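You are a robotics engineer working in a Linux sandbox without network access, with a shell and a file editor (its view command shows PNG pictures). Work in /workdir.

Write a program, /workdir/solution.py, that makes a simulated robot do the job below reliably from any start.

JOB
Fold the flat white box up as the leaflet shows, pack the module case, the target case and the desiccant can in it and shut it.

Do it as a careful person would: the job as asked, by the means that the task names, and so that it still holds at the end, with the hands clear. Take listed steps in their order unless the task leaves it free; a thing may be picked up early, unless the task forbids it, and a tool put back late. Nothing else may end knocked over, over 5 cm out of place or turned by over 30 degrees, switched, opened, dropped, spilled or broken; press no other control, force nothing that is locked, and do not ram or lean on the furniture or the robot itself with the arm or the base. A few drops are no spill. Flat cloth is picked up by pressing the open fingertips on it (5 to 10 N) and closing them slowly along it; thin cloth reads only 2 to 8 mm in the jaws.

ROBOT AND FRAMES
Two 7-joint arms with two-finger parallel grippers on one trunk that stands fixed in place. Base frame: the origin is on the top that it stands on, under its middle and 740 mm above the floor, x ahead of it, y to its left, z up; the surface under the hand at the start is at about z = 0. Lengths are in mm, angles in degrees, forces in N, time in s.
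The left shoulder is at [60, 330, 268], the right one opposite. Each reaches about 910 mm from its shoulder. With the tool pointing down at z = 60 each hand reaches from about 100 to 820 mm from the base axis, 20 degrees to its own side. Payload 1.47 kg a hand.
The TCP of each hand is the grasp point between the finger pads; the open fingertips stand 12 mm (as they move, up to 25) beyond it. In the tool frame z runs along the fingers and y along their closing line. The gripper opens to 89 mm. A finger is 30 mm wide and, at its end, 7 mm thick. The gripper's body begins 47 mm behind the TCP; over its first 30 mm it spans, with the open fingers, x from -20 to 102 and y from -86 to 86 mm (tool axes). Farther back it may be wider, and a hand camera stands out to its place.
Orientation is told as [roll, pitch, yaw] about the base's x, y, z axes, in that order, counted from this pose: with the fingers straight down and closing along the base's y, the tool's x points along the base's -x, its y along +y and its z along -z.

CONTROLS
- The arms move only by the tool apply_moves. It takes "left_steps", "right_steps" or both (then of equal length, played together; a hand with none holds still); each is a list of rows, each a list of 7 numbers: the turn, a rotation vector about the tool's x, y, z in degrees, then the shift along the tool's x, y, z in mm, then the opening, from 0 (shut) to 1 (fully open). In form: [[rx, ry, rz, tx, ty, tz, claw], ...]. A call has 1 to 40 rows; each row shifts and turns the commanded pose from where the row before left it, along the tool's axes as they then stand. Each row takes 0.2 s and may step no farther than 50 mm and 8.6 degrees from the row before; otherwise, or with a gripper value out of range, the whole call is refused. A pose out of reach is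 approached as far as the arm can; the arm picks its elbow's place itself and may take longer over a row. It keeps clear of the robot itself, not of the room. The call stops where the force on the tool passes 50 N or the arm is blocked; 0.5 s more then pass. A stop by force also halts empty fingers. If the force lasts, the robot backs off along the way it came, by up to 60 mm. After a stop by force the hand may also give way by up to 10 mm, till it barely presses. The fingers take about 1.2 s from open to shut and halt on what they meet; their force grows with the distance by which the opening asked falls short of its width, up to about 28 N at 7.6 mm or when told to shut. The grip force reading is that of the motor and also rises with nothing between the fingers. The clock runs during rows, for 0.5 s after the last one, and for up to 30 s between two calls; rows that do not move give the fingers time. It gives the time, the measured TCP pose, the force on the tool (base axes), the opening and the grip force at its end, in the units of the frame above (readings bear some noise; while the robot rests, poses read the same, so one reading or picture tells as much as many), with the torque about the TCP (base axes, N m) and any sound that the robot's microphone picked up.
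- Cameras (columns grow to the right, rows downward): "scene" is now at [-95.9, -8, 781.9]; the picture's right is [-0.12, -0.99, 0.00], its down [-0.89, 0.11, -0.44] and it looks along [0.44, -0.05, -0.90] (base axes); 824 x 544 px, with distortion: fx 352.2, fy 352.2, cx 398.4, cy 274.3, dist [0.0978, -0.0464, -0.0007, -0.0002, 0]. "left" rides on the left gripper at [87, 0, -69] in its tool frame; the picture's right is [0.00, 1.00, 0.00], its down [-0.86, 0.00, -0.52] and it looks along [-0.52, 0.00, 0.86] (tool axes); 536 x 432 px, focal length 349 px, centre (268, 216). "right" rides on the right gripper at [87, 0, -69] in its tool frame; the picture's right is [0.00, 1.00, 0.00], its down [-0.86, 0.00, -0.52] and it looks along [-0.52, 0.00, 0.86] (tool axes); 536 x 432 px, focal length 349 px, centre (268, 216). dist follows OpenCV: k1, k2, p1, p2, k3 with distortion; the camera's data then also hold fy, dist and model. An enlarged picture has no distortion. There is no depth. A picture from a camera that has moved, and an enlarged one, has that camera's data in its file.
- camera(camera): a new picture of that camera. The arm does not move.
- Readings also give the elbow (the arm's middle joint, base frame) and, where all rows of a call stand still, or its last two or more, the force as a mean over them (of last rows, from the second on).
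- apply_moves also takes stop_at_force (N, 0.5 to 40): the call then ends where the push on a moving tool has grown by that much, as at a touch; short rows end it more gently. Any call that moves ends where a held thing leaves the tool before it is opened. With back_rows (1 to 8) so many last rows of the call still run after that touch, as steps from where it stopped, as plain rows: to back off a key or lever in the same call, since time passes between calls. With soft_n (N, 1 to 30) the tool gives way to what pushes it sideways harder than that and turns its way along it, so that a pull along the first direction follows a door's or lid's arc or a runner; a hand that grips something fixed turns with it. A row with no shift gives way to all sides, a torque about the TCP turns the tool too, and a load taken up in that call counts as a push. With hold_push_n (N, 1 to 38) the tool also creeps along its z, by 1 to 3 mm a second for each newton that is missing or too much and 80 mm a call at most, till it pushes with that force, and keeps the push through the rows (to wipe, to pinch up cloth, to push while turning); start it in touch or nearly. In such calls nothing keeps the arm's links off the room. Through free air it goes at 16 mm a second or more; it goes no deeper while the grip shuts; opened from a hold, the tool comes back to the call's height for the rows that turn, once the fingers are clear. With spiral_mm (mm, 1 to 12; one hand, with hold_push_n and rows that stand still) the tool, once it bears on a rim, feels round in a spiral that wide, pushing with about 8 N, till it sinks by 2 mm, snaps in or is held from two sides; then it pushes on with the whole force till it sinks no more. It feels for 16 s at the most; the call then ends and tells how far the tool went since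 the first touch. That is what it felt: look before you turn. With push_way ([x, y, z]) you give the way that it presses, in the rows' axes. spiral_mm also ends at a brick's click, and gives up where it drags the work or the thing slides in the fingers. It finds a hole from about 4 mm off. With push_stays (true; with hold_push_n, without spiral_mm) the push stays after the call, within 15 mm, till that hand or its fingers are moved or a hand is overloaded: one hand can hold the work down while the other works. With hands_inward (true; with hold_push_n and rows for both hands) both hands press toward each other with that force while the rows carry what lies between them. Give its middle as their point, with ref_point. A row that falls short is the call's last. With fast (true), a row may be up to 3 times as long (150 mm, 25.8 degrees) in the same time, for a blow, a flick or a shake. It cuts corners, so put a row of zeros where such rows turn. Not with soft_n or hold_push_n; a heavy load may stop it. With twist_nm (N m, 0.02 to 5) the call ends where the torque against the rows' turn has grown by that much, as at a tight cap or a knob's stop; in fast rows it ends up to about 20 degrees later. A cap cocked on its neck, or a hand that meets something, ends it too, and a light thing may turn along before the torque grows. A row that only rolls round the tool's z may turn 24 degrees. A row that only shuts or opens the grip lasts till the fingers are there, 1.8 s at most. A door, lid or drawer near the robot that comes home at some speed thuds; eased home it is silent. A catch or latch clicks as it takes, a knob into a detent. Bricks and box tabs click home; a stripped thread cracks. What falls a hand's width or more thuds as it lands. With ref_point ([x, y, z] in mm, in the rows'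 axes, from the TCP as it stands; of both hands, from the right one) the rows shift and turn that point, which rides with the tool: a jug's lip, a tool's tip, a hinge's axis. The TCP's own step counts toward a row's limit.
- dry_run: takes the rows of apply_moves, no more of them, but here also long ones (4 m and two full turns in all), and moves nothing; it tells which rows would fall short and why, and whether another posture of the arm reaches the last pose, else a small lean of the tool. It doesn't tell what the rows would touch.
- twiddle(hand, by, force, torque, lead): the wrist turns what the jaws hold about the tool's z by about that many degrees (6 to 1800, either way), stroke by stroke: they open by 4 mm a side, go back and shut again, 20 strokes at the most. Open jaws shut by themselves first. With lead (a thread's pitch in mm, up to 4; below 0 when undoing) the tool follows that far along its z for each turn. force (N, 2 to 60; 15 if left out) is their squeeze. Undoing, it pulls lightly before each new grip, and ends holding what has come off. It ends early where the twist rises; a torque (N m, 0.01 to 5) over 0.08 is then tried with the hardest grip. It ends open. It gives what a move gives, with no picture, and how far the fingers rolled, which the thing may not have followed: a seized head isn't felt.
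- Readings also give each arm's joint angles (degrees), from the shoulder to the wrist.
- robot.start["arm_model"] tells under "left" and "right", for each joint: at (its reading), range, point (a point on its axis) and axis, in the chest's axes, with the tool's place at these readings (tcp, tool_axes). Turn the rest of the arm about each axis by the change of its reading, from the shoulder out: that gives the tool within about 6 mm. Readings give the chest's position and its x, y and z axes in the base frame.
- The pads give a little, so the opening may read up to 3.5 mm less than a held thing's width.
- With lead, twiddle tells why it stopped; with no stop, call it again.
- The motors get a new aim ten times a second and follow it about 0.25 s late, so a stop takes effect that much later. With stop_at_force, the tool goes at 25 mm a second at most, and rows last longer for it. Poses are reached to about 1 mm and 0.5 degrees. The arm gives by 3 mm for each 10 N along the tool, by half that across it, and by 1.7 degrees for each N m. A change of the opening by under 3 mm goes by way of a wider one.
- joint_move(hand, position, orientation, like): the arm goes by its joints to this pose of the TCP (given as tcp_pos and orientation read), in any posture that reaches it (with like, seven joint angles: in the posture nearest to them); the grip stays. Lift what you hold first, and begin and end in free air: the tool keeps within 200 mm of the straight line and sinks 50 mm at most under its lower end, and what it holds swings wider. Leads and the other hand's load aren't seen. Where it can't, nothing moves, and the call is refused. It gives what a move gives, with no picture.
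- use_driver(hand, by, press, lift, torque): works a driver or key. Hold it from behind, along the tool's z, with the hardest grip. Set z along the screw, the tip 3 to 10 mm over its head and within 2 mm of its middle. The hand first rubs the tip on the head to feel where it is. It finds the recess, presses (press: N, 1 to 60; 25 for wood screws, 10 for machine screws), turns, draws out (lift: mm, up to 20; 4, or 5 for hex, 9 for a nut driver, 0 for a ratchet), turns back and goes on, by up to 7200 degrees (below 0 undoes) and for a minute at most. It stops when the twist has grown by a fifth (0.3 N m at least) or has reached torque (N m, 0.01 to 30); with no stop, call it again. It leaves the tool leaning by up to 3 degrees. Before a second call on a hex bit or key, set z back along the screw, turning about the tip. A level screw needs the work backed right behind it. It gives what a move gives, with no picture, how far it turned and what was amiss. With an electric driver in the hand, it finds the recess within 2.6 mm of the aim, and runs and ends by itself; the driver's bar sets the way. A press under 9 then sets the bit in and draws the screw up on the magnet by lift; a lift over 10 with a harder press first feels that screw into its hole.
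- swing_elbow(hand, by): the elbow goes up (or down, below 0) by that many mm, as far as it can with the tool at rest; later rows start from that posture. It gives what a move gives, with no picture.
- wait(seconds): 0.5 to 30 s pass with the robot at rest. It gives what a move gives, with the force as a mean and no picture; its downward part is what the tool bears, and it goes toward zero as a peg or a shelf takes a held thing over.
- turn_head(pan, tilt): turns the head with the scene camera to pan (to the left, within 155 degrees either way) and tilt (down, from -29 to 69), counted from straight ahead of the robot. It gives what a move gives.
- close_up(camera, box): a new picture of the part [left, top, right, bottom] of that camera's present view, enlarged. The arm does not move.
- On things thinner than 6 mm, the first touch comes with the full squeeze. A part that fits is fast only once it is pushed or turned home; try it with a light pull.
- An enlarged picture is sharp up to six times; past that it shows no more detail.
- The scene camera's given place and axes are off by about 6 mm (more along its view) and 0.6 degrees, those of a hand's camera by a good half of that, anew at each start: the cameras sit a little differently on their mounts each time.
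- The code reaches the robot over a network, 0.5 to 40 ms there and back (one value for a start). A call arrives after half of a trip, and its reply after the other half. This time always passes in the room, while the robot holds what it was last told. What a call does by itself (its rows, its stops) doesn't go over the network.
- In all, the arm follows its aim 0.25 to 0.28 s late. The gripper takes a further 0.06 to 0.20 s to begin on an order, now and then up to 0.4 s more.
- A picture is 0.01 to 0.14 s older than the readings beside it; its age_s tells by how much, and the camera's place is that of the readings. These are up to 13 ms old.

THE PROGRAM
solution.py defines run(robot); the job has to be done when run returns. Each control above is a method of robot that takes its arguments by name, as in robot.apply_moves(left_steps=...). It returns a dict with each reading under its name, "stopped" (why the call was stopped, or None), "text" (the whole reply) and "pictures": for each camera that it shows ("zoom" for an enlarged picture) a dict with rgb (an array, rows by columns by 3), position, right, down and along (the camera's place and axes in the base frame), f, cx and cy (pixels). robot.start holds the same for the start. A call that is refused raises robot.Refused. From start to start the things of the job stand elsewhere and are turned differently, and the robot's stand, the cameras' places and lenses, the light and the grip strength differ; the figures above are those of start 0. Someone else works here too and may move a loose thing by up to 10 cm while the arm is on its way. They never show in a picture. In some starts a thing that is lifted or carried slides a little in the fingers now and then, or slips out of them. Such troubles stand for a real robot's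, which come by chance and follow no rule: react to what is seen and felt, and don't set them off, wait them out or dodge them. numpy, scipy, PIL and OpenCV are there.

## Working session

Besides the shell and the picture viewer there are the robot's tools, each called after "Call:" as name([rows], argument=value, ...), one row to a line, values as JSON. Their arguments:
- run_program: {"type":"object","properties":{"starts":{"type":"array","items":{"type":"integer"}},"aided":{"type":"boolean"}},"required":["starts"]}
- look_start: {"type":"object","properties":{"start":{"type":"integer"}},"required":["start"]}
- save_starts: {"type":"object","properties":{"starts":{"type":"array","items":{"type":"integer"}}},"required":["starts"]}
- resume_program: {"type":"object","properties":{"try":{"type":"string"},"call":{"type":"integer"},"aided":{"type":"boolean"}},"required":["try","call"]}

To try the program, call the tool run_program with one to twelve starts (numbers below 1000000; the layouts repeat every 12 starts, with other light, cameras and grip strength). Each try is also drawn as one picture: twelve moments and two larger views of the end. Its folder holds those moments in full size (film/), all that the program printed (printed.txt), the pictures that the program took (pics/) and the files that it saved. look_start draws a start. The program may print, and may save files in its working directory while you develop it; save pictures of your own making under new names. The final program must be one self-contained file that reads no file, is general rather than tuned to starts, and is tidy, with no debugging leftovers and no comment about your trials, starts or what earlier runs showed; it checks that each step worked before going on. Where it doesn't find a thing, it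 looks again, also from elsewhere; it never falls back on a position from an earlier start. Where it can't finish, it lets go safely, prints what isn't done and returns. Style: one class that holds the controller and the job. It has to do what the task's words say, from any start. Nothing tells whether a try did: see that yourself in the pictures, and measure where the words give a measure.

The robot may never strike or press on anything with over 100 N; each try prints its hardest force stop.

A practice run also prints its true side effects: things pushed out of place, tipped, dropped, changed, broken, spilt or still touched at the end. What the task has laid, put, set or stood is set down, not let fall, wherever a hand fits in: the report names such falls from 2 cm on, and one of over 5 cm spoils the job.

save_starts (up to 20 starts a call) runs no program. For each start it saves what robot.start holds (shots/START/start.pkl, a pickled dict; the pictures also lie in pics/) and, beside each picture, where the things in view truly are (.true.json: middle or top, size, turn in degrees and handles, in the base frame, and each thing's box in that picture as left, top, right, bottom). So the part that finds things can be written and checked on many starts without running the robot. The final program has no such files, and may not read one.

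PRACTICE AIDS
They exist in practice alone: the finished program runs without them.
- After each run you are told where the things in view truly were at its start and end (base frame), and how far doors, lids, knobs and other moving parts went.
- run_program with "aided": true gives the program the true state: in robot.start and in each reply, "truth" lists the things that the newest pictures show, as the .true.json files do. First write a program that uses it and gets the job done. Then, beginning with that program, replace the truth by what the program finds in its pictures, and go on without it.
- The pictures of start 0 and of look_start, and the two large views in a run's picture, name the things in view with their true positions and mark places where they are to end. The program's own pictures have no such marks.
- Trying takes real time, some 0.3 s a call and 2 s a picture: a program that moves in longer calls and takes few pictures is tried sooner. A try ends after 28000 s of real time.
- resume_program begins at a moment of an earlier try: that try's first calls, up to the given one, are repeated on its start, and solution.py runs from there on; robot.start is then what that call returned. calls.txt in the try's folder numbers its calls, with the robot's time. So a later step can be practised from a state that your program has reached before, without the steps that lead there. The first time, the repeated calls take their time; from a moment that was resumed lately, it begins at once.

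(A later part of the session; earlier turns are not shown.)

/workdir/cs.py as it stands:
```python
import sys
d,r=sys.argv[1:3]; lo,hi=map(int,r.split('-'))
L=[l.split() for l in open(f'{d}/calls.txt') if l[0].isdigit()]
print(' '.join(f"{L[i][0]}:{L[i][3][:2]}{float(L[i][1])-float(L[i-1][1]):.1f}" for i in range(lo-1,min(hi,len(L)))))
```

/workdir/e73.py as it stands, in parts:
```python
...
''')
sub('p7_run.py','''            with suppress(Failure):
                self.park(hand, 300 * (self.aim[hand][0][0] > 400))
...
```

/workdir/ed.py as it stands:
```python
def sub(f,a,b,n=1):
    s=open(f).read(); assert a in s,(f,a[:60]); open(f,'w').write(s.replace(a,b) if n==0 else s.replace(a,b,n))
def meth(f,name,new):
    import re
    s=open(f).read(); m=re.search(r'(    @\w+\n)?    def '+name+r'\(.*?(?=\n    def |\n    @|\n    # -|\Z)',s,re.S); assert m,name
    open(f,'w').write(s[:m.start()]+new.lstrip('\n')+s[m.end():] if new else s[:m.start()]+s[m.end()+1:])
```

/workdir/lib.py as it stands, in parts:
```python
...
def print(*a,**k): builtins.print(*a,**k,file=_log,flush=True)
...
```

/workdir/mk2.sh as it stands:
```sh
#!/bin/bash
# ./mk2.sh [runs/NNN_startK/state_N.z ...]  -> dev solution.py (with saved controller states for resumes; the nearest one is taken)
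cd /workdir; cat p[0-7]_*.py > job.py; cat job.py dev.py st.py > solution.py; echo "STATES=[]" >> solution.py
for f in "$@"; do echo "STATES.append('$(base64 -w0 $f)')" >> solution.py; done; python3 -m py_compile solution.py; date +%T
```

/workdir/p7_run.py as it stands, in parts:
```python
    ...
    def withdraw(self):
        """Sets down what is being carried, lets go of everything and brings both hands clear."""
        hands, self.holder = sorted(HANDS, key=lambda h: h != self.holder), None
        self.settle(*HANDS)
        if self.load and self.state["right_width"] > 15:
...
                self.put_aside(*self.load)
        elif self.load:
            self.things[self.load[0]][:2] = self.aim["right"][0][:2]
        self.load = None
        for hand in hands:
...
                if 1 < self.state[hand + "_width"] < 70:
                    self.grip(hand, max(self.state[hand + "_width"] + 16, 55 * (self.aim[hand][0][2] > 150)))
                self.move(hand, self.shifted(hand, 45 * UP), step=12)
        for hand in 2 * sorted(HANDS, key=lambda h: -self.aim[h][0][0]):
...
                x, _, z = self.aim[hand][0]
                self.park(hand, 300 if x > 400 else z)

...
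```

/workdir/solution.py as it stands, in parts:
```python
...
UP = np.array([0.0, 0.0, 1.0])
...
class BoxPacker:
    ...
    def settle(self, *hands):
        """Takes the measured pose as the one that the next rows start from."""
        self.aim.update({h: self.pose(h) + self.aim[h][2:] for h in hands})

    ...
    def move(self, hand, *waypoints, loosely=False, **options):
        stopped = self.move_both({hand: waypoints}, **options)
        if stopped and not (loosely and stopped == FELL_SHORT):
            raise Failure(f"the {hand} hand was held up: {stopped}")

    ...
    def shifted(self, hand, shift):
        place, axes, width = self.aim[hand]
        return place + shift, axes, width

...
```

View /tmp/m.png

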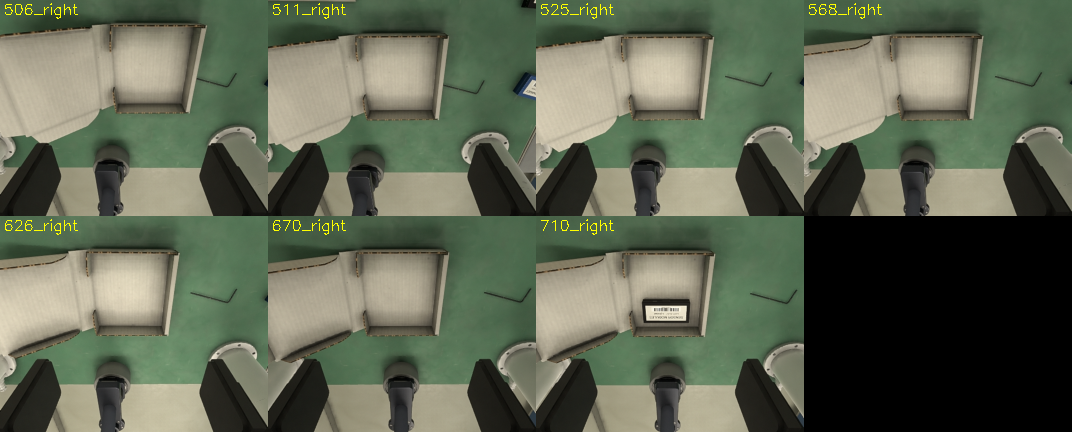

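```bash
cd /workdir && python3 - <<'E'
import re,glob
for f in sorted(glob.glob('runs/068_*/log.txt')):
    out=[]
    for l in open(f):
        if '] round' in l or 'pinched the doubled' in l:
            m=re.search(r'at\[(.*?)\] F\[(.*?)\] w([\d.]+)',l); p=list(map(float,m[1].split())); F=list(map(float,m[2].split()))
            s=1 if p[0]>0 else -1; a=re.search(('RW' if s>0 else 'LW')+r'=(\d+)',l)
            out.append(f"({abs(p[0]):.0f},{p[1]:.0f} F{s*F[0]:.0f} w{float(m[3]):.0f} {a[1] if a else '?'})")
            if 'pinched' in l: print(f[-10:-8],s,' '.join(out[1:])); out=[]
E
python3 cs.py runs/074_start78 545-720 | fold -w 4000 | head -3
```

```text
60 1 (93,91 F2 w22 68) (89,86 F7 w23 101) (80,82 F2 w20 134) (78,84 F7 w12 154) (77,84 F4 w6 172)
60 -1 (92,91 F3 w23 68) (88,85 F8 w23 102) (82,82 F6 w19 130) (76,83 F5 w12 156) (76,84 F2 w6 172)
61 1 (91,93 F3 w23 73) (87,88 F8 w24 103) (81,85 F7 w18 131) (76,84 F5 w12 156) (75,85 F4 w6 172)
61 -1 (91,94 F2 w24 65) (88,88 F7 w23 99) (82,84 F9 w18 129) (78,86 F6 w11 156) (77,86 F2 w6 172)
62 1 (92,91 F3 w24 69) (88,87 F8 w22 102) (81,83 F5 w10 155) (77,83 F6 w12 154) (76,83 F2 w6 172)
62 -1 (90,93 F3 w24 68) (86,88 F4 w38 95) (81,85 F6 w18 131) (77,86 F7 w12 155) (75,86 F3 w6 172)
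63 1 (92,92 F4 w24 69) (88,87 F7 w24 101) (80,83 F2 w19 131) (77,84 F6 w11 156) (76,83 F3 w6 172)
63 -1 (90,92 F3 w23 69) (87,85 F7 w24 103) (81,82 F8 w17 134) (76,83 F8 w11 157) (75,84 F4 w6 172)
64 1 (92,92 F3 w24 63) (88,86 F6 w23 96) (83,83 F7 w19 126) (80,84 F6 w12 152) (78,83 F4 w6 172)
64 -1 (90,91 F4 w24 74) (86,85 F7 w24 109) (81,82 F9 w18 133) (76,82 F7 w12 157) (74,83 F3 w7 172)
65 1 (92,92 F3 w24 70) (88,86 F8 w24 104) (81,82 F4 w21 127) (75,84 F1 w11 160) (75,83 F2 w6 172)
65 -1 (90,91 F2 w24 70) (86,84 F6 w23 105) (78,81 F2 w32 114) (75,81 F3 w27 128) (75,81 F2 w27 128)
65 -1 (90,93 F2 w23 74) (86,86 F5 w23 113) (81,85 F7 w17 137) (75,84 F2 w11 161) (75,84 F2 w6 172)
66 1 (91,93 F3 w24 69) (87,86 F6 w27 103) (81,85 F6 w18 133) (77,85 F7 w11 158) (76,86 F3 w6 172)
66 -1 (91,91 F3 w24 66) (87,85 F7 w23 102) (82,83 F8 w18 131) (76,83 F6 w12 156) (74,84 F3 w6 172)
67 1 (91,92 F3 w24 71) (85,87 F5 w38 102) (80,84 F7 w16 139) (74,84 F4 w11 161) (74,84 F1 w6 172)
67 -1 (91,91 F4 w24 69) (87,84 F8 w24 103) (81,81 F8 w18 132) (77,82 F7 w11 157) (75,82 F3 w6 172)
68 1 (91,94 F3 w24 68) (87,88 F5 w37 95) (79,83 F3 w32 115) (75,84 F2 w12 156) (74,85 F1 w6 172)
68 -1 (91,92 F4 w24 69) (87,87 F7 w24 103) (82,84 F8 w17 133) (76,85 F8 w12 156) (75,85 F2 w6 172)
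69 1 (91,93 F2 w24 67) (88,86 F7 w23 97) (83,83 F9 w17 131) (74,85 F0 w12 158) (74,85 F-0 w6 172)
69 -1 (91,92 F3 w24 71) (87,86 F7 w24 107) (82,83 F6 w18 135) (76,84 F5 w8 167) (76,84 F4 w8 168)
70 1 (90,92 F4 w23 75) (86,86 F10 w24 112) (80,83 F8 w18 137) (74,84 F4 w11 161) (74,83 F2 w6 172)
70 -1 (90,92 F4 w23 76) (86,86 F8 w24 110) (78,84 F5 w17 138) (75,84 F6 w11 160) (74,85 F4 w6 172)
71 1 (90,92 F2 w22 69) (87,87 F6 w30 93) (82,84 F7 w19 125) (80,84 F9 w11 152) (77,84 F4 w5 172)
71 -1 (92,90 F2 w23 66) (87,84 F9 w24 102) (82,82 F6 w18 134) (78,83 F9 w10 159) (76,84 F4 w6 172)
545:ap2.3 546:ap1.2 547:ap0.9 548:ap1.4 549:ap1.3 550:ap1.0 551:ca0.0 552:ap2.5 553:ap1.5 554:sw1.1 555:ap2.1 556:sw1.3 557:ap2.3 558:ap1.4 559:sw0.8 560:ap1.6 561:sw0.8 562:ap1.2 563:ca0.0 564:ap1.0 565:ap3.0 566:ap2.1 567:ap1.5 568:sw0.9 569:ap1.7 570:sw0.8 571:ap1.0 572:ap2.6 573:ap1.3 574:ap1.4 575:ap1.7 576:ap1.8 577:ap1.9 578:sw1.0 579:ap0.9 580:jo1.1 581:ap0.9 582:ap1.2 583:ap1.5 584:ap1.7 585:ap1.0 586:ca0.0 587:ap1.3 588:ap1.0 589:ca0.0 590:ap2.7 591:ap2.4 592:ap2.5 593:ap1.0 594:ap1.1 595:ca0.1 596:ap2.3 597:sw0.9 598:ap2.0 599:sw1.0 600:ap0.9 601:ca0.0 602:ap2.2 603:ap2.3 604:ap1.5 605:ap1.2 606:ca0.0 607:ap1.0 608:ap2.9 609:ap1.9 610:ap1.6 611:ap1.7 612:ap1.0 613:ap1.3 614:sw0.9 615:ap1.3 616:sw0.9 617:ap0.9 618:ca0.1 619:ca0.0 620:ca0.1 621:ap1.0 622:sw0.9 623:ap0.9 624:ap1.8 625:ap5.0 626:ap1.1 627:ap1.1 628:ap1.8 629:sw0.9 630:ap1.9 631:sw0.9 632:ap0.9 633:ca0.1 634:ap2.6 635:ap2.1 636:ap2.5 637:ap1.3 638:ap1.2 639:ca0.0 640:ap1.0 641:ap3.0 642:ap1.8 643:ap1.6 644:ap0.9 645:ap1.6 646:sw0.8 647:ap1.0 648:ap2.5 649:sw0.8 650:ap1.0 651:ca0.0 652:ca0.1 653:ca0.1 654:ap1.0 655:sw0.8 656:ap1.0 657:ap1.8 658:ap4.9 659:ap1.2 660:ap1.1 661:ap2.6 662:sw0.8 663:ap2.0 664:sw0.8 665:ap1.0 666:ca0.0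 667:ap2.2 668:ap2.6 669:ap2.2 670:ap1.2 671:ca0.0 672:ap1.0 673:ap3.0 674:ap1.5 675:ap2.5 676:ap2.7 677:sw0.9 678:ap1.7 679:ap1.4 680:sw0.8 681:ap1.4 682:sw0.8 683:ap1.0 684:ca0.0 685:ca0.1 686:ca0.1 687:ap1.0 688:sw0.8 689:ap1.0 690:ap1.7 691:ap5.1 692:ap1.1 693:ap1.2 694:ap1.3 695:sw0.9 696:ap1.5 697:sw0.9 698:ap1.7 699:sw0.8 700:ap1.0 701:ca0.0 702:ap1.3 703:sw0.8 704:ap1.0 705:ca0.0 706:ap1.7 707:sw0.9 708:ap1.5 709:sw0.9 710:ap0.9 711:ca0.1 712:ca0.1 713:ap1.8 714:ap1.3 715:ap0.7 716:ap1.6 717:ap1.6 718:ap1.5 719:ap5.2 720:ap2.7
```

```bash
cd /workdir && python3 - <<'E'
from ed import *
sub('p7_run.py','''                self.move(hand, self.shifted(hand, 45 * UP), step=12)
''','''                self.move(hand, self.shifted(hand, 65 * UP), step=12)
                self.settle(hand)
''')
E
./mk2.sh; python3 final.py; cp solution.py final_v3.py; diff final_v2.py final_v3.py; grep -n -i -E "open\(|truth|pickle|trial|start [0-9]|run[0-9]|debug|print\(" solution.py; sed -n '/def withdraw/,/def attempt/p' solution.py
```

```text
03:25:47
1483 lines; longest 120
1440c1440,1441
<                 self.move(hand, self.shifted(hand, 45 * UP), step=12)
---
>                 self.move(hand, self.shifted(hand, 65 * UP), step=12)
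>                 self.settle(hand)
558:    def footprint(self, name, margin=0.0):
576:        loose = np.any([blank] + [self.footprint(name, 20) for name in self.things], axis=0)
583:        return distance_to(np.any([self.taken] + [self.footprint(n) for n in self.things if n != but], axis=0))
1327:            if self.work_room()[self.footprint(name)].min() < 5:
1458:                print(f"Beginning a step anew because {trouble}.")
1477:                print(f"Stopped because {trouble}. Not done: {', '.join(list(stages)[done:])}.")
1479:        print("The box is folded, packed and shut.")
    def withdraw(self):
        """Sets down what is being carried, lets go of everything and brings both hands clear."""
        hands, self.holder = sorted(HANDS, key=lambda h: h != self.holder), None
        self.settle(*HANDS)
        if self.load and self.state["right_width"] > 15:
            with suppress(Failure, self.robot.Refused):
                self.put_aside(*self.load)
        elif self.load:
            self.things[self.load[0]][:2] = self.aim["right"][0][:2]
        self.load = None
        for hand in hands:
            with suppress(Failure, self.robot.Refused):
                if 1 < self.state[hand + "_width"] < 70:
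                    self.grip(hand, max(self.state[hand + "_width"] + 16, 55 * (self.aim[hand][0][2] > 150)))
                self.move(hand, self.shifted(hand, 65 * UP), step=12)
                self.settle(hand)
        for hand in 2 * sorted(HANDS, key=lambda h: -self.aim[h][0][0]):
            with suppress(Failure, self.robot.Refused):
                x, _, z = self.aim[hand][0]
                self.park(hand, 300 if x > 400 else z)

    def attempt(self, step, *args):
```

Call:
run_program(starts=[96,97,98,99,100,101,102,103,104,105,106,107], aided=false)

```text
start 96: the program ran to its end; ended at 1231 s after 769 calls; force stops 0; side effects: none; picture: runs/075_start96/film.png
truly, at the start (base frame, mm): flat white box middle [139.0, 170.0, 2.0], turned -176.0 degrees; module case middle [517.0, -288.0, 10.0], turned -38.0 degrees; flat white box inside top [139.0, 168.0, 3.0], turned -176.0 degrees; target case middle [329.0, -383.0, 11.0], turned -169.0 degrees; desiccant can middle [308.0, -312.0, 14.0], turned -43.0 degrees; leaflet middle [448.0, 248.0, 133.0], turned -84.0 degrees; flat white box left back ear middle [252.0, 77.0, 2.0], turned to 0.0 degrees (shut 90.0, open 0.0); flat white box left lid wing middle [249.0, -23.0, 2.0], turned to 0.0 degrees (shut 90.0, open 0.0); flat white box left side middle [245.0, 177.0, 2.0], turned to 0.0 degrees (shut 90.0, open 0.0); flat white box back wall middle [146.0, 69.0, 2.0], turned to -0.0 degrees (shut 90.0, open 0.0); hex key middle [499.0, -152.0, 1.0], turned -78.0 degrees; flat white box lid middle [153.0, -27.0, 2.0], turned to 0.0 degrees (shut 90.0, open 0.0); flat white box left front ear middle [238.0, 279.0, 2.0], turned to 0.0 degrees (shut 90.0, open 0.0);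 hex key middle [259.0, -212.0, 2.0], turned -104.0 degrees; flat white box lid flap middle [159.0, -118.0, 2.0], turned to 0.0 degrees (shut 90.0, open 0.0)
truly, at the end (base frame, mm): flat white box middle [253.0, 0.0, 2.0], turned 0.0 degrees; flat white box inside top [253.0, 2.0, 3.0], turned 0.0 degrees; target case middle [292.0, -19.0, 14.0], turned -90.0 degrees; desiccant can middle [293.0, 48.0, 17.0], turned -34.0 degrees; leaflet middle [448.0, 248.0, 133.0], turned -84.0 degrees; hex key middle [259.0, -212.0, 2.0], turned -104.0 degrees; flat white box wall top middle [253.0, -79.0, 41.0], turned to 85.7 degrees (shut 90.0, open 0.0); flat white box front wall middle [253.0, -82.0, 21.0], turned to 89.2 degrees (shut 90.0, open 0.0); flat white box lid flap middle [253.0, -70.0, 26.0], turned to 86.3 degrees (shut 90.0, open 0.0); flat white box inner wall middle [253.0, -75.0, 22.0], turned to 93.2 degrees (shut 90.0, open 0.0); hex key middle [499.0, -152.0, 1.0], turned -78.0 degrees; flat white box right side middle [340.0, 0.0, 21.0], turned to 88.9 degrees (shut 90.0, open 0.0); flat white box right lid wing middle [332.0, 4.0, 27.0], turned to 102.1 degrees (shut 90.0, open 0.0); flat white box lid middle [253.0, 7.0, 41.0], turned to 92.9 degrees (shut 90.0, open 0.0); flat white box right back ear middle [317.0, 78.0, 21.0], turned to 89.3 degrees (shut 90.0, open 0.0); flat white box back wall middle [253.0, 83.0, 21.0], turned to 86.8 degrees (shut 90.0, open 0.0)
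truly, parts that move: flat white box left back ear turns from 90 (shut) to 0 (open) degrees: 0 at the start, -0.5 to 147.1 on the way, 89.4 at the end; flat white box left lid wing turns from 90 (shut) to 0 (open) degrees: 0 at the start, 0 to 166.6 on the way, 97.4 at the end; flat white box left side turns from 90 (shut) to 0 (open) degrees: 0 at the start, 0 to 134.4 on the way, 88.9 at the end; flat white box back wall turns from 90 (shut) to 0 (open) degrees: -0 at the start, -2.5 to 90.6 on the way, 86.8 at the end; flat white box lid turns from 90 (shut) to 0 (open) degrees: 0 at the start, -3.6 to 92.9 on the way, 92.9 at the end; flat white box left front ear turns from 90 (shut) to 0 (open) degrees: 0 at the start, -0.5 to 151.2 on the way, 89.5 at the end; flat white box lid flap turns from 90 (shut) to 0 (open) degrees: 0 at the start, 0 to 108.5 on the way, 86.3 at the end; flat white box inner wall turns from 90 (shut) to 0 (open) degrees: 0 at the start, -4 to 108.6 on the way, 93.2 at the end
Beginning a step anew because the right hand was held up: stopped in row 7 (right hand): the held thing left the tool; the commanded pose is now the measured one.
The box is folded, packed and shut.

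start 97: the program ran to its end; ended at 1132 s after 713 calls; force stops 0; side effects: none; picture: runs/075_start97/film.png
truly, at the start (base frame, mm): flat white box middle [175.0, -138.0, 2.0], turned 37.0 degrees; module case middle [255.0, -564.0, 10.0], turned 169.0 degrees; flat white box inside top [174.0, -137.0, 3.0], turned 37.0 degrees; target case middle [280.0, -410.0, 11.0], turned -169.0 degrees; desiccant can middle [579.0, -316.0, 14.0], turned 58.0 degrees; leaflet middle [503.0, -39.0, 133.0], turned -87.0 degrees; test socket middle [100.0, -979.0, 6.0], turned -95.0 degrees; test socket middle [182.0, -979.0, 6.0], turned -84.0 degrees; test socket middle [100.0, -1045.0, 6.0], turned -86.0 degrees; flat white box right front ear middle [321.0, -156.0, 2.0], turned to 0.0 degrees (shut 90.0, open 0.0); flat white box right side middle [260.0, -74.0, 2.0], turned to 0.0 degrees (shut 90.0, open 0.0); test socket middle [182.0, -1045.0, 6.0], turned -93.0 degrees; flat white box right back ear middle [199.0, 6.0, 2.0], turned to 0.0 degrees (shut 90.0, open 0.0)
truly, at the end (base frame, mm): flat white box middle [254.0, -1.0, 2.0], turned 0.0 degrees; flat white box inside top [254.0, 1.0, 3.0], turned 0.0 degrees; target case middle [291.0, -17.0, 14.0], turned 90.0 degrees; desiccant can middle [292.0, 49.0, 17.0], turned 103.0 degrees; flat white box wall top middle [254.0, -79.0, 41.0], turned to 85.0 degrees (shut 90.0, open 0.0); flat white box front wall middle [254.0, -83.0, 21.0], turned to 89.2 degrees (shut 90.0, open 0.0); flat white box inner wall middle [254.0, -76.0, 22.0], turned to 93.9 degrees (shut 90.0, open 0.0); flat white box lid flap middle [254.0, -71.0, 26.0], turned to 86.2 degrees (shut 90.0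, open 0.0); hex key middle [352.0, -382.0, 2.0], turned -115.0 degrees; leaflet middle [503.0, -39.0, 133.0], turned -87.0 degrees; flat white box right side middle [341.0, -1.0, 21.0], turned to 88.9 degrees (shut 90.0, open 0.0); flat white box right lid wing middle [334.0, 4.0, 26.0], turned to 100.1 degrees (shut 90.0, open 0.0); flat white box lid middle [254.0, 6.0, 41.0], turned to 93.0 degrees (shut 90.0, open 0.0); flat white box right back ear middle [319.0, 77.0, 21.0], turned to 89.4 degrees (shut 90.0, open 0.0); flat white box back wall middle [254.0, 82.0, 21.0], turned to 86.8 degrees (shut 90.0, open 0.0); flat white box left lid wing middle [174.0, 4.0, 26.0], turned to 99.0 degrees (shut 90.0, open 0.0)
truly, parts that move: flat white box right front ear turns from 90 (shut) to 0 (open) degrees: 0 at the start, -1.5 to 140.5 on the way, 89.5 at the end; flat white box right side turns from 90 (shut) to 0 (open) degrees: 0 at the start, -0.1 to 135 on the way, 88.9 at the end; flat white box right back ear turns from 90 (shut) to 0 (open) degrees: 0 at the start, -1.5 to 143 on the way, 89.4 at the end; flat white box inner wall turns from 90 (shut) to 0 (open) degrees: 0 at the start, -4.9 to 108.7 on the way, 93.9 at the end; flat white box wall top turns from 90 (shut) to 0 (open) degrees: 0 at the start, 0 to 127.2 on the way, 85 at the end; flat white box front wall turns from 90 (shut) to 0 (open) degrees: -0 at the start, -0 to 93.8 on the way, 89.2 at the end; flat white box left front ear turns from 90 (shut) to 0 (open) degrees: 0 at the start, -4.6 to 147.1 on the way, 89.5 at the end; flat white box back wall turns from 90 (shut) to 0 (open) degrees: -0 at the start, -2.2 to 90.6 on the way, 86.8 at the end
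The box is folded, packed and shut.

start 98: the program ran to its end; ended at 1149 s after 711 calls; force stops 0; side effects: none; picture: runs/075_start98/film.png
truly, at the start (base frame, mm): flat white box middle [176.0, 149.0, 2.0], turned -161.0 degrees; module case middle [510.0, -83.0, 10.0], turned 142.0 degrees; flat white box inside top [177.0, 148.0, 3.0], turned -161.0 degrees; target case middle [387.0, -248.0, 11.0], turned 95.0 degrees; desiccant can middle [256.0, -283.0, 14.0], turned 160.0 degrees; leaflet middle [491.0, 256.0, 133.0], turned -95.0 degrees; hex key middle [499.0, -152.0, 1.0], turned -78.0 degrees; hex key middle [291.0, -230.0, 2.0], turned -135.0 degrees; flat white box left back ear middle [309.0, 89.0, 2.0], turned to 0.0 degrees (shut 90.0, open 0.0); flat white box lid flap middle [271.0, -124.0, 2.0], turned to 0.0 degrees (shut 90.0, open 0.0); flat white box left lid wing middle [333.0, -8.0, 2.0], turned to 0.0 degrees (shut 90.0, open 0.0); flat white box left side middle [276.0, 184.0, 2.0], turned to 0.0 degrees (shut 90.0, open 0.0); flat white box lid middle [241.0, -37.0, 2.0], turned to 0.0 degrees (shut 90.0, open 0.0); flat white box back wall middle [209.0, 54.0, 2.0], turned to -0.0 degrees (shut 90.0, open 0.0); flat white box left front ear middle [243.0, 281.0, 2.0], turned to 0.0 degrees (shut 90.0, open 0.0); flat white box right lid wing middle [150.0, -71.0, 2.0], turned to 0.0 degrees (shut 90.0, open 0.0)
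truly, at the end (base frame, mm): flat white box middle [257.0, 0.0, 2.0], turned 0.0 degrees; flat white box inside top [257.0, 1.0, 3.0], turned 0.0 degrees; target case middle [293.0, -16.0, 14.0], turned 90.0 degrees; desiccant can middle [293.0, 47.0, 17.0], turned 25.0 degrees; hex key middle [291.0, -230.0, 2.0], turned -135.0 degrees; leaflet middle [491.0, 256.0, 133.0], turned -95.0 degrees; flat white box wall top middle [257.0, -79.0, 41.0], turned to 85.7 degrees (shut 90.0, open 0.0); flat white box right front ear middle [320.0, -79.0, 21.0], turned to 89.5 degrees (shut 90.0, open 0.0); flat white box front wall middle [257.0, -82.0, 21.0], turned to 89.2 degrees (shut 90.0, open 0.0); flat white box lid flap middle [257.0, -71.0, 26.0], turned to 86.3 degrees (shut 90.0, open 0.0); flat white box inner wall middle [257.0, -75.0, 22.0], turned to 93.3 degrees (shut 90.0, open 0.0); hex key middle [499.0, -152.0, 1.0], turned -78.0 degrees; flat white box right side middle [344.0, -1.0, 21.0], turned to 88.9 degrees (shut 90.0, open 0.0); flat white box right lid wing middle [336.0, 4.0, 26.0], turned to 100.1 degrees (shut 90.0, open 0.0); flat white box lid middle [257.0, 7.0, 41.0], turned to 92.9 degrees (shut 90.0, open 0.0); flat white box right back ear middle [322.0, 78.0, 21.0], turned to 89.3 degrees (shut 90.0, open 0.0)
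truly, parts that move: flat white box left back ear turns from 90 (shut) to 0 (open) degrees: 0 at the start, -7.1 to 145.7 on the way, 89.3 at the end; flat white box lid flap turns from 90 (shut) to 0 (open) degrees: 0 at the start, -0.8 to 107.2 on the way, 86.3 at the end; flat white box left lid wing turns from 90 (shut) to 0 (open) degrees: 0 at the start, 0 to 172 on the way, 102.4 at the end; flat white box left side turns from 90 (shut) to 0 (open) degrees: 0 at the start, 0 to 137.7 on the way, 88.9 at the end; flat white box lid turns from 90 (shut) to 0 (open) degrees: 0 at the start, -3.5 to 92.9 on the way, 92.9 at the end; flat white box back wall turns from 90 (shut) to 0 (open) degrees: -0 at the start, -2.6 to 90.7 on the way, 86.8 at the end; flat white box left front ear turns from 90 (shut) to 0 (open) degrees: 0 at the start, -7.1 to 151.3 on the way, 89.5 at the end; flat white box right lid wing turns from 90 (shut) to 0 (open) degrees: 0 at the start, -0.2 to 172 on the way, 100.1 at the end
The box is folded, packed and shut.

start 99: the program ran to its end; ended at 1168 s after 728 calls; force stops 0; side effects: none; picture: runs/075_start99/film.png
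truly, at the start (base frame, mm): flat white box middle [214.0, -83.0, 2.0], turned 35.0 degrees; module case middle [507.0, -382.0, 12.0], turned -86.0 degrees; flat white box inside top [213.0, -81.0, 3.0], turned 35.0 degrees; target case middle [227.0, -336.0, 13.0], turned -117.0 degrees; desiccant can middle [185.0, -421.0, 14.0], turned -39.0 degrees; leaflet middle [498.0, 105.0, 133.0], turned -82.0 degrees; flat white box right front ear middle [360.0, -106.0, 2.0], turned to 0.0 degrees (shut 90.0, open 0.0); flat white box right side middle [301.0, -22.0, 2.0], turned to 0.0 degrees (shut 90.0, open 0.0); flat white box right back ear middle [243.0, 60.0, 2.0], turned to 0.0 degrees (shut 90.0, open 0.0); test socket middle [182.0, -879.0, 6.0], turned -84.0 degrees; flat white box front wall middle [272.0, -166.0, 2.0], turned to -0.0 degrees (shut 90.0, open 0.0); flat white box wall top middle [285.0, -185.0, 2.0], turned to 0.0 degrees (shut 90.0, open 0.0); flat white box inner wall middle [298.0, -203.0, 2.0], turned to 0.0 degrees (shut 90.0, open 0.0); test socket middle [100.0, -879.0, 6.0], turned -95.0 degrees; test socket middle [182.0, -945.0, 6.0], turned -93.0 degrees; test socket middle [100.0, -945.0, 6.0], turned -86.0 degrees
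truly, at the end (base frame, mm): flat white box middle [255.0, -1.0, 2.0], turned 0.0 degrees; flat white box inside top [255.0, 1.0, 3.0], turned 0.0 degrees; target case middle [291.0, -17.0, 14.0], turned -90.0 degrees; desiccant can middle [290.0, 46.0, 17.0], turned -40.0 degrees; flat white box wall top middle [255.0, -79.0, 41.0], turned to 85.5 degrees (shut 90.0, open 0.0); hex key middle [259.0, -312.0, 1.0], turned -104.0 degrees; flat white box front wall middle [255.0, -83.0, 21.0], turned to 89.2 degrees (shut 90.0, open 0.0); flat white box inner wall middle [255.0, -76.0, 22.0], turned to 93.5 degrees (shut 90.0, open 0.0); flat white box lid flap middle [255.0, -71.0, 25.0], turned to 86.1 degrees (shut 90.0, open 0.0); flat white box right side middle [342.0, -1.0, 21.0], turned to 88.9 degrees (shut 90.0, open 0.0); flat white box right lid wing middle [334.0, 4.0, 26.0], turned to 102.2 degrees (shut 90.0, open 0.0); flat white box lid middle [255.0, 6.0, 41.0], turned to 93.1 degrees (shut 90.0, open 0.0); flat white box right back ear middle [319.0, 78.0, 21.0], turned to 89.4 degrees (shut 90.0, open 0.0); leaflet middle [498.0, 105.0, 133.0], turned -82.0 degrees; flat white box back wall middle [255.0, 82.0, 21.0], turned to 86.8 degrees (shut 90.0, open 0.0); flat white box left lid wing middle [176.0, 4.0, 26.0], turned to 102.2 degrees (shut 90.0, open 0.0)
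truly, parts that move: flat white box right front ear turns from 90 (shut) to 0 (open) degrees: 0 at the start, -4.8 to 144.5 on the way, 89.5 at the end; flat white box right side turns from 90 (shut) to 0 (open) degrees: 0 at the start, 0 to 136.6 on the way, 88.9 at the end; flat white box right back ear turns from 90 (shut) to 0 (open) degrees: 0 at the start, -4.7 to 141.4 on the way, 89.4 at the end; flat white box front wall turns from 90 (shut) to 0 (open) degrees: -0 at the start, -0.1 to 93.7 on the way, 89.2 at the end; flat white box wall top turns from 90 (shut) to 0 (open) degrees: 0 at the start, 0 to 128.3 on the way, 85.5 at the end; flat white box inner wall turns from 90 (shut) to 0 (open) degrees: 0 at the start, -4.1 to 108.9 on the way, 93.5 at the end; flat white box right lid wing turns from 90 (shut) to 0 (open) degrees: 0 at the start, 0 to 172 on the way, 102.2 at the end; flat white box left front ear turns from 90 (shut) to 0 (open) degrees: 0 at the start, -3.9 to 147.9 on the way, 89.5 at the end
The box is folded, packed and shut.

start 100: the program ran to its end; ended at 1188 s after 757 calls; force stops 0; side effects: none; picture: runs/075_start100/film.png
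truly, at the start (base frame, mm): flat white box middle [159.0, 160.0, 2.0], turned 18.0 degrees; module case middle [597.0, -381.0, 10.0], turned 93.0 degrees; flat white box inside top [159.0, 162.0, 3.0], turned 18.0 degrees; target case middle [460.0, -285.0, 13.0], turned -125.0 degrees; desiccant can middle [459.0, -373.0, 14.0], turned 17.0 degrees; leaflet middle [514.0, 74.0, 133.0], turned -95.0 degrees; hex key middle [478.0, -217.0, 1.0], turned -100.0 degrees; flat white box right front ear middle [291.0, 95.0, 2.0], turned to 0.0 degrees (shut 90.0, open 0.0); hex key middle [259.0, -312.0, 2.0], turned -104.0 degrees; flat white box right side middle [261.0, 192.0, 2.0], turned to 0.0 degrees (shut 90.0, open 0.0); flat white box inner wall middle [204.0, 20.0, 2.0], turned to 0.0 degrees (shut 90.0, open 0.0); flat white box wall top middle [197.0, 42.0, 2.0], turned to 0.0 degrees (shut 90.0, open 0.0); flat white box front wall middle [190.0, 64.0, 2.0], turned to -0.0 degrees (shut 90.0, open 0.0); flat white box right back ear middle [230.0, 288.0, 2.0], turned to 0.0 degrees (shut 90.0, open 0.0); flat white box left front ear middle [89.0, 30.0, 2.0], turned to 0.0 degrees (shut 90.0, open 0.0); flat white box back wall middle [129.0, 257.0, 2.0], turned to -0.0 degrees (shut 90.0, open 0.0)
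truly, at the end (base frame, mm): flat white box middle [253.0, -1.0, 2.0], turned 0.0 degrees; target case middle [292.0, -15.0, 14.0], turned -90.0 degrees; desiccant can middle [291.0, 44.0, 17.0], turned 20.0 degrees; flat white box wall top middle [253.0, -80.0, 41.0], turned to 85.6 degrees (shut 90.0, open 0.0); hex key middle [259.0, -312.0, 2.0], turned -104.0 degrees; flat white box front wall middle [253.0, -83.0, 21.0], turned to 89.2 degrees (shut 90.0, open 0.0); flat white box inner wall middle [253.0, -76.0, 22.0], turned to 93.4 degrees (shut 90.0, open 0.0); flat white box lid flap middle [253.0, -71.0, 25.0], turned to 86.1 degrees (shut 90.0, open 0.0); hex key middle [478.0, -217.0, 1.0], turned -100.0 degrees; flat white box right side middle [340.0, -1.0, 21.0], turned to 88.9 degrees (shut 90.0, open 0.0); flat white box right lid wing middle [333.0, 3.0, 26.0], turned to 100.1 degrees (shut 90.0, open 0.0); flat white box lid middle [253.0, 6.0, 41.0], turned to 93.1 degrees (shut 90.0, open 0.0); flat white box right back ear middle [318.0, 77.0, 21.0], turned to 89.4 degrees (shut 90.0, open 0.0); flat white box back wall middle [253.0, 82.0, 21.0], turned to 86.8 degrees (shut 90.0, open 0.0); flat white box left side middle [166.0, -1.0, 21.0], turned to 88.9 degrees (shut 90.0, open 0.0); leaflet middle [514.0, 74.0, 133.0], turned -95.0 degrees
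truly, parts that move: flat white box right front ear turns from 90 (shut) to 0 (open) degrees: 0 at the start, -4.5 to 139.9 on the way, 89.5 at the end; flat white box right side turns from 90 (shut) to 0 (open) degrees: 0 at the start, 0 to 136.5 on the way, 88.9 at the end; flat white box inner wall turns from 90 (shut) to 0 (open) degrees: 0 at the start, -5.7 to 108.7 on the way, 93.4 at the end; flat white box wall top turns from 90 (shut) to 0 (open) degrees: 0 at the start, 0 to 125.4 on the way, 85.6 at the end; flat white box front wall turns from 90 (shut) to 0 (open) degrees: -0 at the start, -0 to 93.5 on the way, 89.2 at the end; flat white box right back ear turns from 90 (shut) to 0 (open) degrees: 0 at the start, -4.5 to 144.5 on the way, 89.4 at the end; flat white box left front ear turns from 90 (shut) to 0 (open) degrees: 0 at the start, -4.3 to 148.5 on the way, 89.5 at the end; flat white box back wall turns from 90 (shut) to 0 (open) degrees: -0 at the start, -2.4 to 90.6 on the way, 86.8 at the end
The box is folded, packed and shut.

start 101: the program ran to its end; ended at 1152 s after 730 calls; force stops 0; side effects: none; picture: runs/075_start101/film.png
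truly, at the start (base frame, mm): flat white box middle [151.0, 62.0, 2.0], turned 4.0 degrees; module case middle [413.0, -608.0, 10.0], turned -53.0 degrees; flat white box inside top [151.0, 63.0, 3.0], turned 4.0 degrees; target case middle [366.0, -454.0, 11.0], turned -54.0 degrees; desiccant can middle [248.0, -412.0, 16.0], turned 45.0 degrees; leaflet middle [507.0, 48.0, 133.0], turned -96.0 degrees; flat white box right front ear middle [264.0, -33.0, 2.0], turned to 0.0 degrees (shut 90.0, open 0.0); flat white box right side middle [257.0, 69.0, 2.0], turned to 0.0 degrees (shut 90.0, open 0.0); flat white box wall top middle [160.0, -62.0, 2.0], turned to 0.0 degrees (shut 90.0, open 0.0); flat white box inner wall middle [162.0, -85.0, 2.0], turned to 0.0 degrees (shut 90.0, open 0.0); flat white box front wall middle [158.0, -40.0, 2.0], turned to -0.0 degrees (shut 90.0, open 0.0); hex key middle [259.0, -412.0, 2.0], turned -104.0 degrees; flat white box right back ear middle [249.0, 169.0, 2.0], turned to 0.0 degrees (shut 90.0, open 0.0); hex key middle [499.0, -352.0, 1.0], turned -78.0 degrees; flat white box back wall middle [144.0, 163.0, 2.0], turned to -0.0 degrees (shut 90.0, open 0.0); flat white box left front ear middle [53.0, -48.0, 2.0], turned to 0.0 degrees (shut 90.0, open 0.0)
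truly, at the end (base frame, mm): flat white box middle [255.0, 0.0, 2.0], turned 0.0 degrees; flat white box inside top [255.0, 1.0, 3.0], turned 0.0 degrees; target case middle [291.0, -15.0, 14.0], turned -90.0 degrees; desiccant can middle [292.0, 47.0, 17.0], turned 10.0 degrees; flat white box wall top middle [255.0, -79.0, 41.0], turned to 85.3 degrees (shut 90.0, open 0.0); flat white box right front ear middle [317.0, -79.0, 21.0], turned to 89.5 degrees (shut 90.0, open 0.0); flat white box front wall middle [255.0, -82.0, 21.0], turned to 89.2 degrees (shut 90.0, open 0.0); flat white box inner wall middle [255.0, -75.0, 22.0], turned to 93.7 degrees (shut 90.0, open 0.0); flat white box lid flap middle [255.0, -71.0, 25.0], turned to 86.1 degrees (shut 90.0, open 0.0); flat white box right side middle [341.0, 0.0, 21.0], turned to 88.9 degrees (shut 90.0, open 0.0); flat white box right lid wing middle [334.0, 4.0, 26.0], turned to 100.1 degrees (shut 90.0, open 0.0); flat white box lid middle [255.0, 7.0, 41.0], turned to 93.1 degrees (shut 90.0, open 0.0); hex key middle [259.0, -412.0, 1.0], turned -104.0 degrees; flat white box right back ear middle [319.0, 78.0, 21.0], turned to 89.4 degrees (shut 90.0, open 0.0); flat white box back wall middle [254.0, 82.0, 21.0], turned to 86.8 degrees (shut 90.0, open 0.0); flat white box left lid wing middle [175.0, 4.0, 26.0], turned to 100.8 degrees (shut 90.0, open 0.0)
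truly, parts that move: flat white box right front ear turns from 90 (shut) to 0 (open) degrees: 0 at the start, -4.3 to 140.4 on the way, 89.5 at the end; flat white box right side turns from 90 (shut) to 0 (open) degrees: 0 at the start, 0 to 136.3 on the way, 88.9 at the end; flat white box wall top turns from 90 (shut) to 0 (open) degrees: 0 at the start, 0 to 126.3 on the way, 85.3 at the end; flat white box inner wall turns from 90 (shut) to 0 (open) degrees: 0 at the start, -2.8 to 108.9 on the way, 93.7 at the end; flat white box front wall turns from 90 (shut) to 0 (open) degrees: -0 at the start, -0 to 93.9 on the way, 89.2 at the end; flat white box right back ear turns from 90 (shut) to 0 (open) degrees: 0 at the start, -4.2 to 140.7 on the way, 89.4 at the end; flat white box back wall turns from 90 (shut) to 0 (open) degrees: -0 at the start, -1.6 to 90.7 on the way, 86.8 at the end; flat white box left front ear turns from 90 (shut) to 0 (open) degrees: 0 at the start, -0.2 to 148 on the way, 89.5 at the end
The box is folded, packed and shut.

start 102: the program ran to its end; ended at 1122 s after 729 calls; force stops 0; side effects: none; picture: runs/075_start102/film.png
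truly, at the start (base frame, mm): flat white box middle [132.0, 174.0, 2.0], turned -7.0 degrees; module case middle [563.0, -504.0, 10.0], turned -82.0 degrees; flat white box inside top [132.0, 176.0, 3.0], turned -7.0 degrees; target case middle [432.0, -289.0, 11.0], turned 116.0 degrees; desiccant can middle [315.0, -497.0, 14.0], turned -151.0 degrees; leaflet middle [498.0, 17.0, 133.0], turned -89.0 degrees; flat white box right front ear middle [225.0, 60.0, 2.0], turned to 0.0 degrees (shut 90.0, open 0.0); hex key middle [499.0, -352.0, 1.0], turned -78.0 degrees; hex key middle [259.0, -412.0, 2.0], turned -104.0 degrees; flat white box inner wall middle [115.0, 29.0, 2.0], turned to 0.0 degrees (shut 90.0, open 0.0); flat white box wall top middle [118.0, 51.0, 2.0], turned to 0.0 degrees (shut 90.0, open 0.0); flat white box front wall middle [120.0, 74.0, 2.0], turned to -0.0 degrees (shut 90.0, open 0.0)
truly, at the end (base frame, mm): flat white box middle [253.0, -1.0, 2.0], turned 0.0 degrees; target case middle [292.0, -18.0, 14.0], turned 90.0 degrees; desiccant can middle [293.0, 46.0, 17.0], turned -152.0 degrees; flat white box wall top middle [252.0, -80.0, 41.0], turned to 84.5 degrees (shut 90.0, open 0.0); flat white box front wall middle [252.0, -83.0, 21.0], turned to 89.2 degrees (shut 90.0, open 0.0); flat white box inner wall middle [252.0, -76.0, 22.0], turned to 94.4 degrees (shut 90.0, open 0.0); flat white box lid flap middle [252.0, -72.0, 25.0], turned to 86.1 degrees (shut 90.0, open 0.0); flat white box right side middle [340.0, -2.0, 21.0], turned to 88.9 degrees (shut 90.0, open 0.0); flat white box right lid wing middle [332.0, 3.0, 26.0], turned to 99.8 degrees (shut 90.0, open 0.0); flat white box lid middle [253.0, 6.0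, 41.0], turned to 93.1 degrees (shut 90.0, open 0.0); hex key middle [259.0, -412.0, 2.0], turned -104.0 degrees; hex key middle [499.0, -352.0, 1.0], turned -78.0 degrees; flat white box right back ear middle [318.0, 77.0, 21.0], turned to 89.4 degrees (shut 90.0, open 0.0); flat white box back wall middle [253.0, 81.0, 21.0], turned to 86.8 degrees (shut 90.0, open 0.0); leaflet middle [498.0, 17.0, 133.0], turned -89.0 degrees; flat white box left side middle [166.0, -1.0, 21.0], turned to 88.9 degrees (shut 90.0, open 0.0)
truly, parts that move: flat white box right front ear turns from 90 (shut) to 0 (open) degrees: 0 at the start, -2 to 143.4 on the way, 89.5 at the end; flat white box inner wall turns from 90 (shut) to 0 (open) degrees: 0 at the start, -2.8 to 109.2 on the way, 94.4 at the end; flat white box wall top turns from 90 (shut) to 0 (open) degrees: 0 at the start, 0 to 124.8 on the way, 84.5 at the end; flat white box front wall turns from 90 (shut) to 0 (open) degrees: -0 at the start, -0.1 to 93.8 on the way, 89.2 at the end; flat white box lid turns from 90 (shut) to 0 (open) degrees: 0 at the start, -3.5 to 93.1 on the way, 93.1 at the end; flat white box lid flap turns from 90 (shut) to 0 (open) degrees: 0 at the start, -0.7 to 110.9 on the way, 86.1 at the end; flat white box back wall turns from 90 (shut) to 0 (open) degrees: -0 at the start, -2.1 to 90.7 on the way, 86.8 at the end; flat white box right side turns from 90 (shut) to 0 (open) degrees: 0 at the start, 0 to 135.2 on the way, 88.9 at the end
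The box is folded, packed and shut.

start 103: the program ran to its end; ended at 1138 s after 730 calls; force stops 0; side effects: none; picture: runs/075_start103/film.png
truly, at the start (base frame, mm): flat white box middle [215.0, 29.0, 2.0], turned 167.0 degrees; module case middle [397.0, -433.0, 10.0], turned 74.0 degrees; flat white box inside top [214.0, 27.0, 3.0], turned 167.0 degrees; target case middle [289.0, -375.0, 11.0], turned -14.0 degrees; desiccant can middle [332.0, -225.0, 14.0], turned -134.0 degrees; leaflet middle [504.0, -22.0, 133.0], turned -93.0 degrees; flat white box left side middle [318.0, 6.0, 2.0], turned to 0.0 degrees (shut 90.0, open 0.0); flat white box left back ear middle [296.0, -92.0, 2.0], turned to 0.0 degrees (shut 90.0, open 0.0); flat white box left front ear middle [340.0, 106.0, 2.0], turned to 0.0 degrees (shut 90.0, open 0.0); flat white box left lid wing middle [266.0, -187.0, 2.0], turned to 0.0 degrees (shut 90.0, open 0.0); flat white box back wall middle [193.0, -70.0, 2.0], turned to -0.0 degrees (shut 90.0, open 0.0); flat white box front wall middle [237.0, 128.0, 2.0], turned to -0.0 degrees (shut 90.0, open 0.0); hex key middle [259.0, -412.0, 2.0], turned -104.0 degrees; flat white box wall top middle [242.0, 150.0, 2.0], turned to 0.0 degrees (shut 90.0, open 0.0); flat white box inner wall middle [247.0, 172.0, 2.0], turned to 0.0 degrees (shut 90.0, open 0.0); hex key middle [499.0, -352.0, 1.0], turned -78.0 degrees
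truly, at the end (base frame, mm): flat white box middle [254.0, -1.0, 2.0], turned 0.0 degrees; flat white box inside top [254.0, 1.0, 3.0], turned 0.0 degrees; target case middle [293.0, -16.0, 14.0], turned -90.0 degrees; desiccant can middle [293.0, 45.0, 17.0], turned -115.0 degrees; flat white box wall top middle [254.0, -79.0, 41.0], turned to 86.6 degrees (shut 90.0, open 0.0); flat white box front wall middle [254.0, -82.0, 21.0], turned to 89.2 degrees (shut 90.0, open 0.0); flat white box inner wall middle [254.0, -75.0, 22.0], turned to 92.3 degrees (shut 90.0, open 0.0); flat white box lid flap middle [254.0, -71.0, 26.0], turned to 86.2 degrees (shut 90.0, open 0.0); flat white box right side middle [341.0, -1.0, 21.0], turned to 88.9 degrees (shut 90.0, open 0.0); flat white box right lid wing middle [333.0, 4.0, 26.0], turned to 102.1 degrees (shut 90.0, open 0.0); flat white box lid middle [254.0, 7.0, 41.0], turned to 93.0 degrees (shut 90.0, open 0.0); hex key middle [258.0, -412.0, 2.0], turned -103.0 degrees; leaflet middle [504.0, -22.0, 133.0], turned -93.0 degrees; flat white box right back ear middle [319.0, 78.0, 21.0], turned to 89.3 degrees (shut 90.0, open 0.0); flat white box back wall middle [255.0, 82.0, 21.0], turned to 86.8 degrees (shut 90.0, open 0.0); flat white box left lid wing middle [175.0, 4.0, 26.0], turned to 102.1 degrees (shut 90.0, open 0.0)
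truly, parts that move: flat white box left side turns from 90 (shut) to 0 (open) degrees: 0 at the start, 0 to 136.4 on the way, 88.9 at the end; flat white box left back ear turns from 90 (shut) to 0 (open) degrees: 0 at the start, -4.5 to 143.9 on the way, 89.3 at the end; flat white box left front ear turns from 90 (shut) to 0 (open) degrees: 0 at the start, -4.5 to 145.1 on the way, 89.5 at the end; flat white box left lid wing turns from 90 (shut) to 0 (open) degrees: 0 at the start, 0 to 172 on the way, 102.1 at the end; flat white box back wall turns from 90 (shut) to 0 (open) degrees: -0 at the start, -1.5 to 90.6 on the way, 86.8 at the end; flat white box front wall turns from 90 (shut) to 0 (open) degrees: -0 at the start, -0.1 to 92.6 on the way, 89.2 at the end; flat white box wall top turns from 90 (shut) to 0 (open) degrees: 0 at the start, 0 to 124.9 on the way, 86.6 at the end; flat white box inner wall turns from 90 (shut) to 0 (open) degrees: 0 at the start, -7.1 to 109 on the way, 92.3 at the end
The box is folded, packed and shut.

start 104: the program ran to its end; ended at 1235 s after 765 calls; force stops 0; side effects: none; picture: runs/075_start104/film.png
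truly, at the start (base frame, mm): flat white box middle [164.0, 176.0, 2.0], turned 174.0 degrees; module case middle [374.0, -217.0, 10.0], turned -60.0 degrees; target case middle [432.0, -399.0, 11.0], turned 115.0 degrees; desiccant can middle [530.0, -240.0, 15.0], turned 120.0 degrees; leaflet middle [498.0, 138.0, 133.0], turned -86.0 degrees; hex key middle [494.0, -199.0, 1.0], turned -47.0 degrees; flat white box left side middle [269.0, 165.0, 2.0], turned to 0.0 degrees (shut 90.0, open 0.0); flat white box left back ear middle [259.0, 65.0, 2.0], turned to 0.0 degrees (shut 90.0, open 0.0); hex key middle [259.0, -262.0, 2.0], turned -104.0 degrees; flat white box left lid wing middle [239.0, -33.0, 2.0], turned to 0.0 degrees (shut 90.0, open 0.0); flat white box back wall middle [153.0, 75.0, 2.0], turned to -0.0 degrees (shut 90.0, open 0.0); flat white box front wall middle [174.0, 276.0, 2.0], turned to -0.0 degrees (shut 90.0, open 0.0); flat white box lid flap middle [134.0, -112.0, 2.0], turned to 0.0 degrees (shut 90.0, open 0.0); flat white box lid middle [143.0, -21.0, 2.0], turned to 0.0 degrees (shut 90.0, open 0.0)
truly, at the end (base frame, mm): flat white box middle [255.0, 0.0, 2.0], turned 0.0 degrees; target case middle [292.0, -13.0, 14.0], turned 90.0 degrees; hex key middle [259.0, -262.0, 2.0], turned -104.0 degrees; flat white box wall top middle [255.0, -79.0, 41.0], turned to 85.4 degrees (shut 90.0, open 0.0); flat white box front wall middle [255.0, -82.0, 21.0], turned to 89.2 degrees (shut 90.0, open 0.0); flat white box inner wall middle [255.0, -75.0, 22.0], turned to 93.5 degrees (shut 90.0, open 0.0); flat white box lid flap middle [255.0, -70.0, 26.0], turned to 86.2 degrees (shut 90.0, open 0.0); hex key middle [494.0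, -199.0, 1.0], turned -47.0 degrees; flat white box right side middle [342.0, 0.0, 21.0], turned to 88.9 degrees (shut 90.0, open 0.0); flat white box right lid wing middle [334.0, 5.0, 26.0], turned to 102.1 degrees (shut 90.0, open 0.0); flat white box lid middle [255.0, 7.0, 41.0], turned to 93.0 degrees (shut 90.0, open 0.0); leaflet middle [498.0, 138.0, 133.0], turned -86.0 degrees; flat white box right back ear middle [319.0, 79.0, 21.0], turned to 89.3 degrees (shut 90.0, open 0.0); flat white box back wall middle [255.0, 83.0, 21.0], turned to 86.8 degrees (shut 90.0, open 0.0); flat white box left side middle [168.0, 0.0, 21.0], turned to 88.9 degrees (shut 90.0, open 0.0)
truly, parts that move: flat white box left side turns from 90 (shut) to 0 (open) degrees: 0 at the start, 0 to 136.2 on the way, 88.9 at the end; flat white box left back ear turns from 90 (shut) to 0 (open) degrees: 0 at the start, -3.9 to 143.7 on the way, 89.4 at the end; flat white box left lid wing turns from 90 (shut) to 0 (open) degrees: 0 at the start, 0 to 165.8 on the way, 98.6 at the end; flat white box back wall turns from 90 (shut) to 0 (open) degrees: -0 at the start, -1.4 to 90.7 on the way, 86.8 at the end; flat white box front wall turns from 90 (shut) to 0 (open) degrees: -0 at the start, -0 to 93.7 on the way, 89.2 at the end; flat white box lid flap turns from 90 (shut) to 0 (open) degrees: 0 at the start, 0 to 101.3 on the way, 86.2 at the end; flat white box lid turns from 90 (shut) to 0 (open) degrees: 0 at the start, -3.4 to 93 on the way, 93 at the end; flat white box right front ear turns from 90 (shut) to 0 (open) degrees: 0 at the start, -2.5 to 143.9 on the way, 89.5 at the end
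The box is folded, packed and shut.

start 105: the program ran to its end; ended at 1177 s after 761 calls; force stops 0; side effects: none; picture: runs/075_start105/film.png
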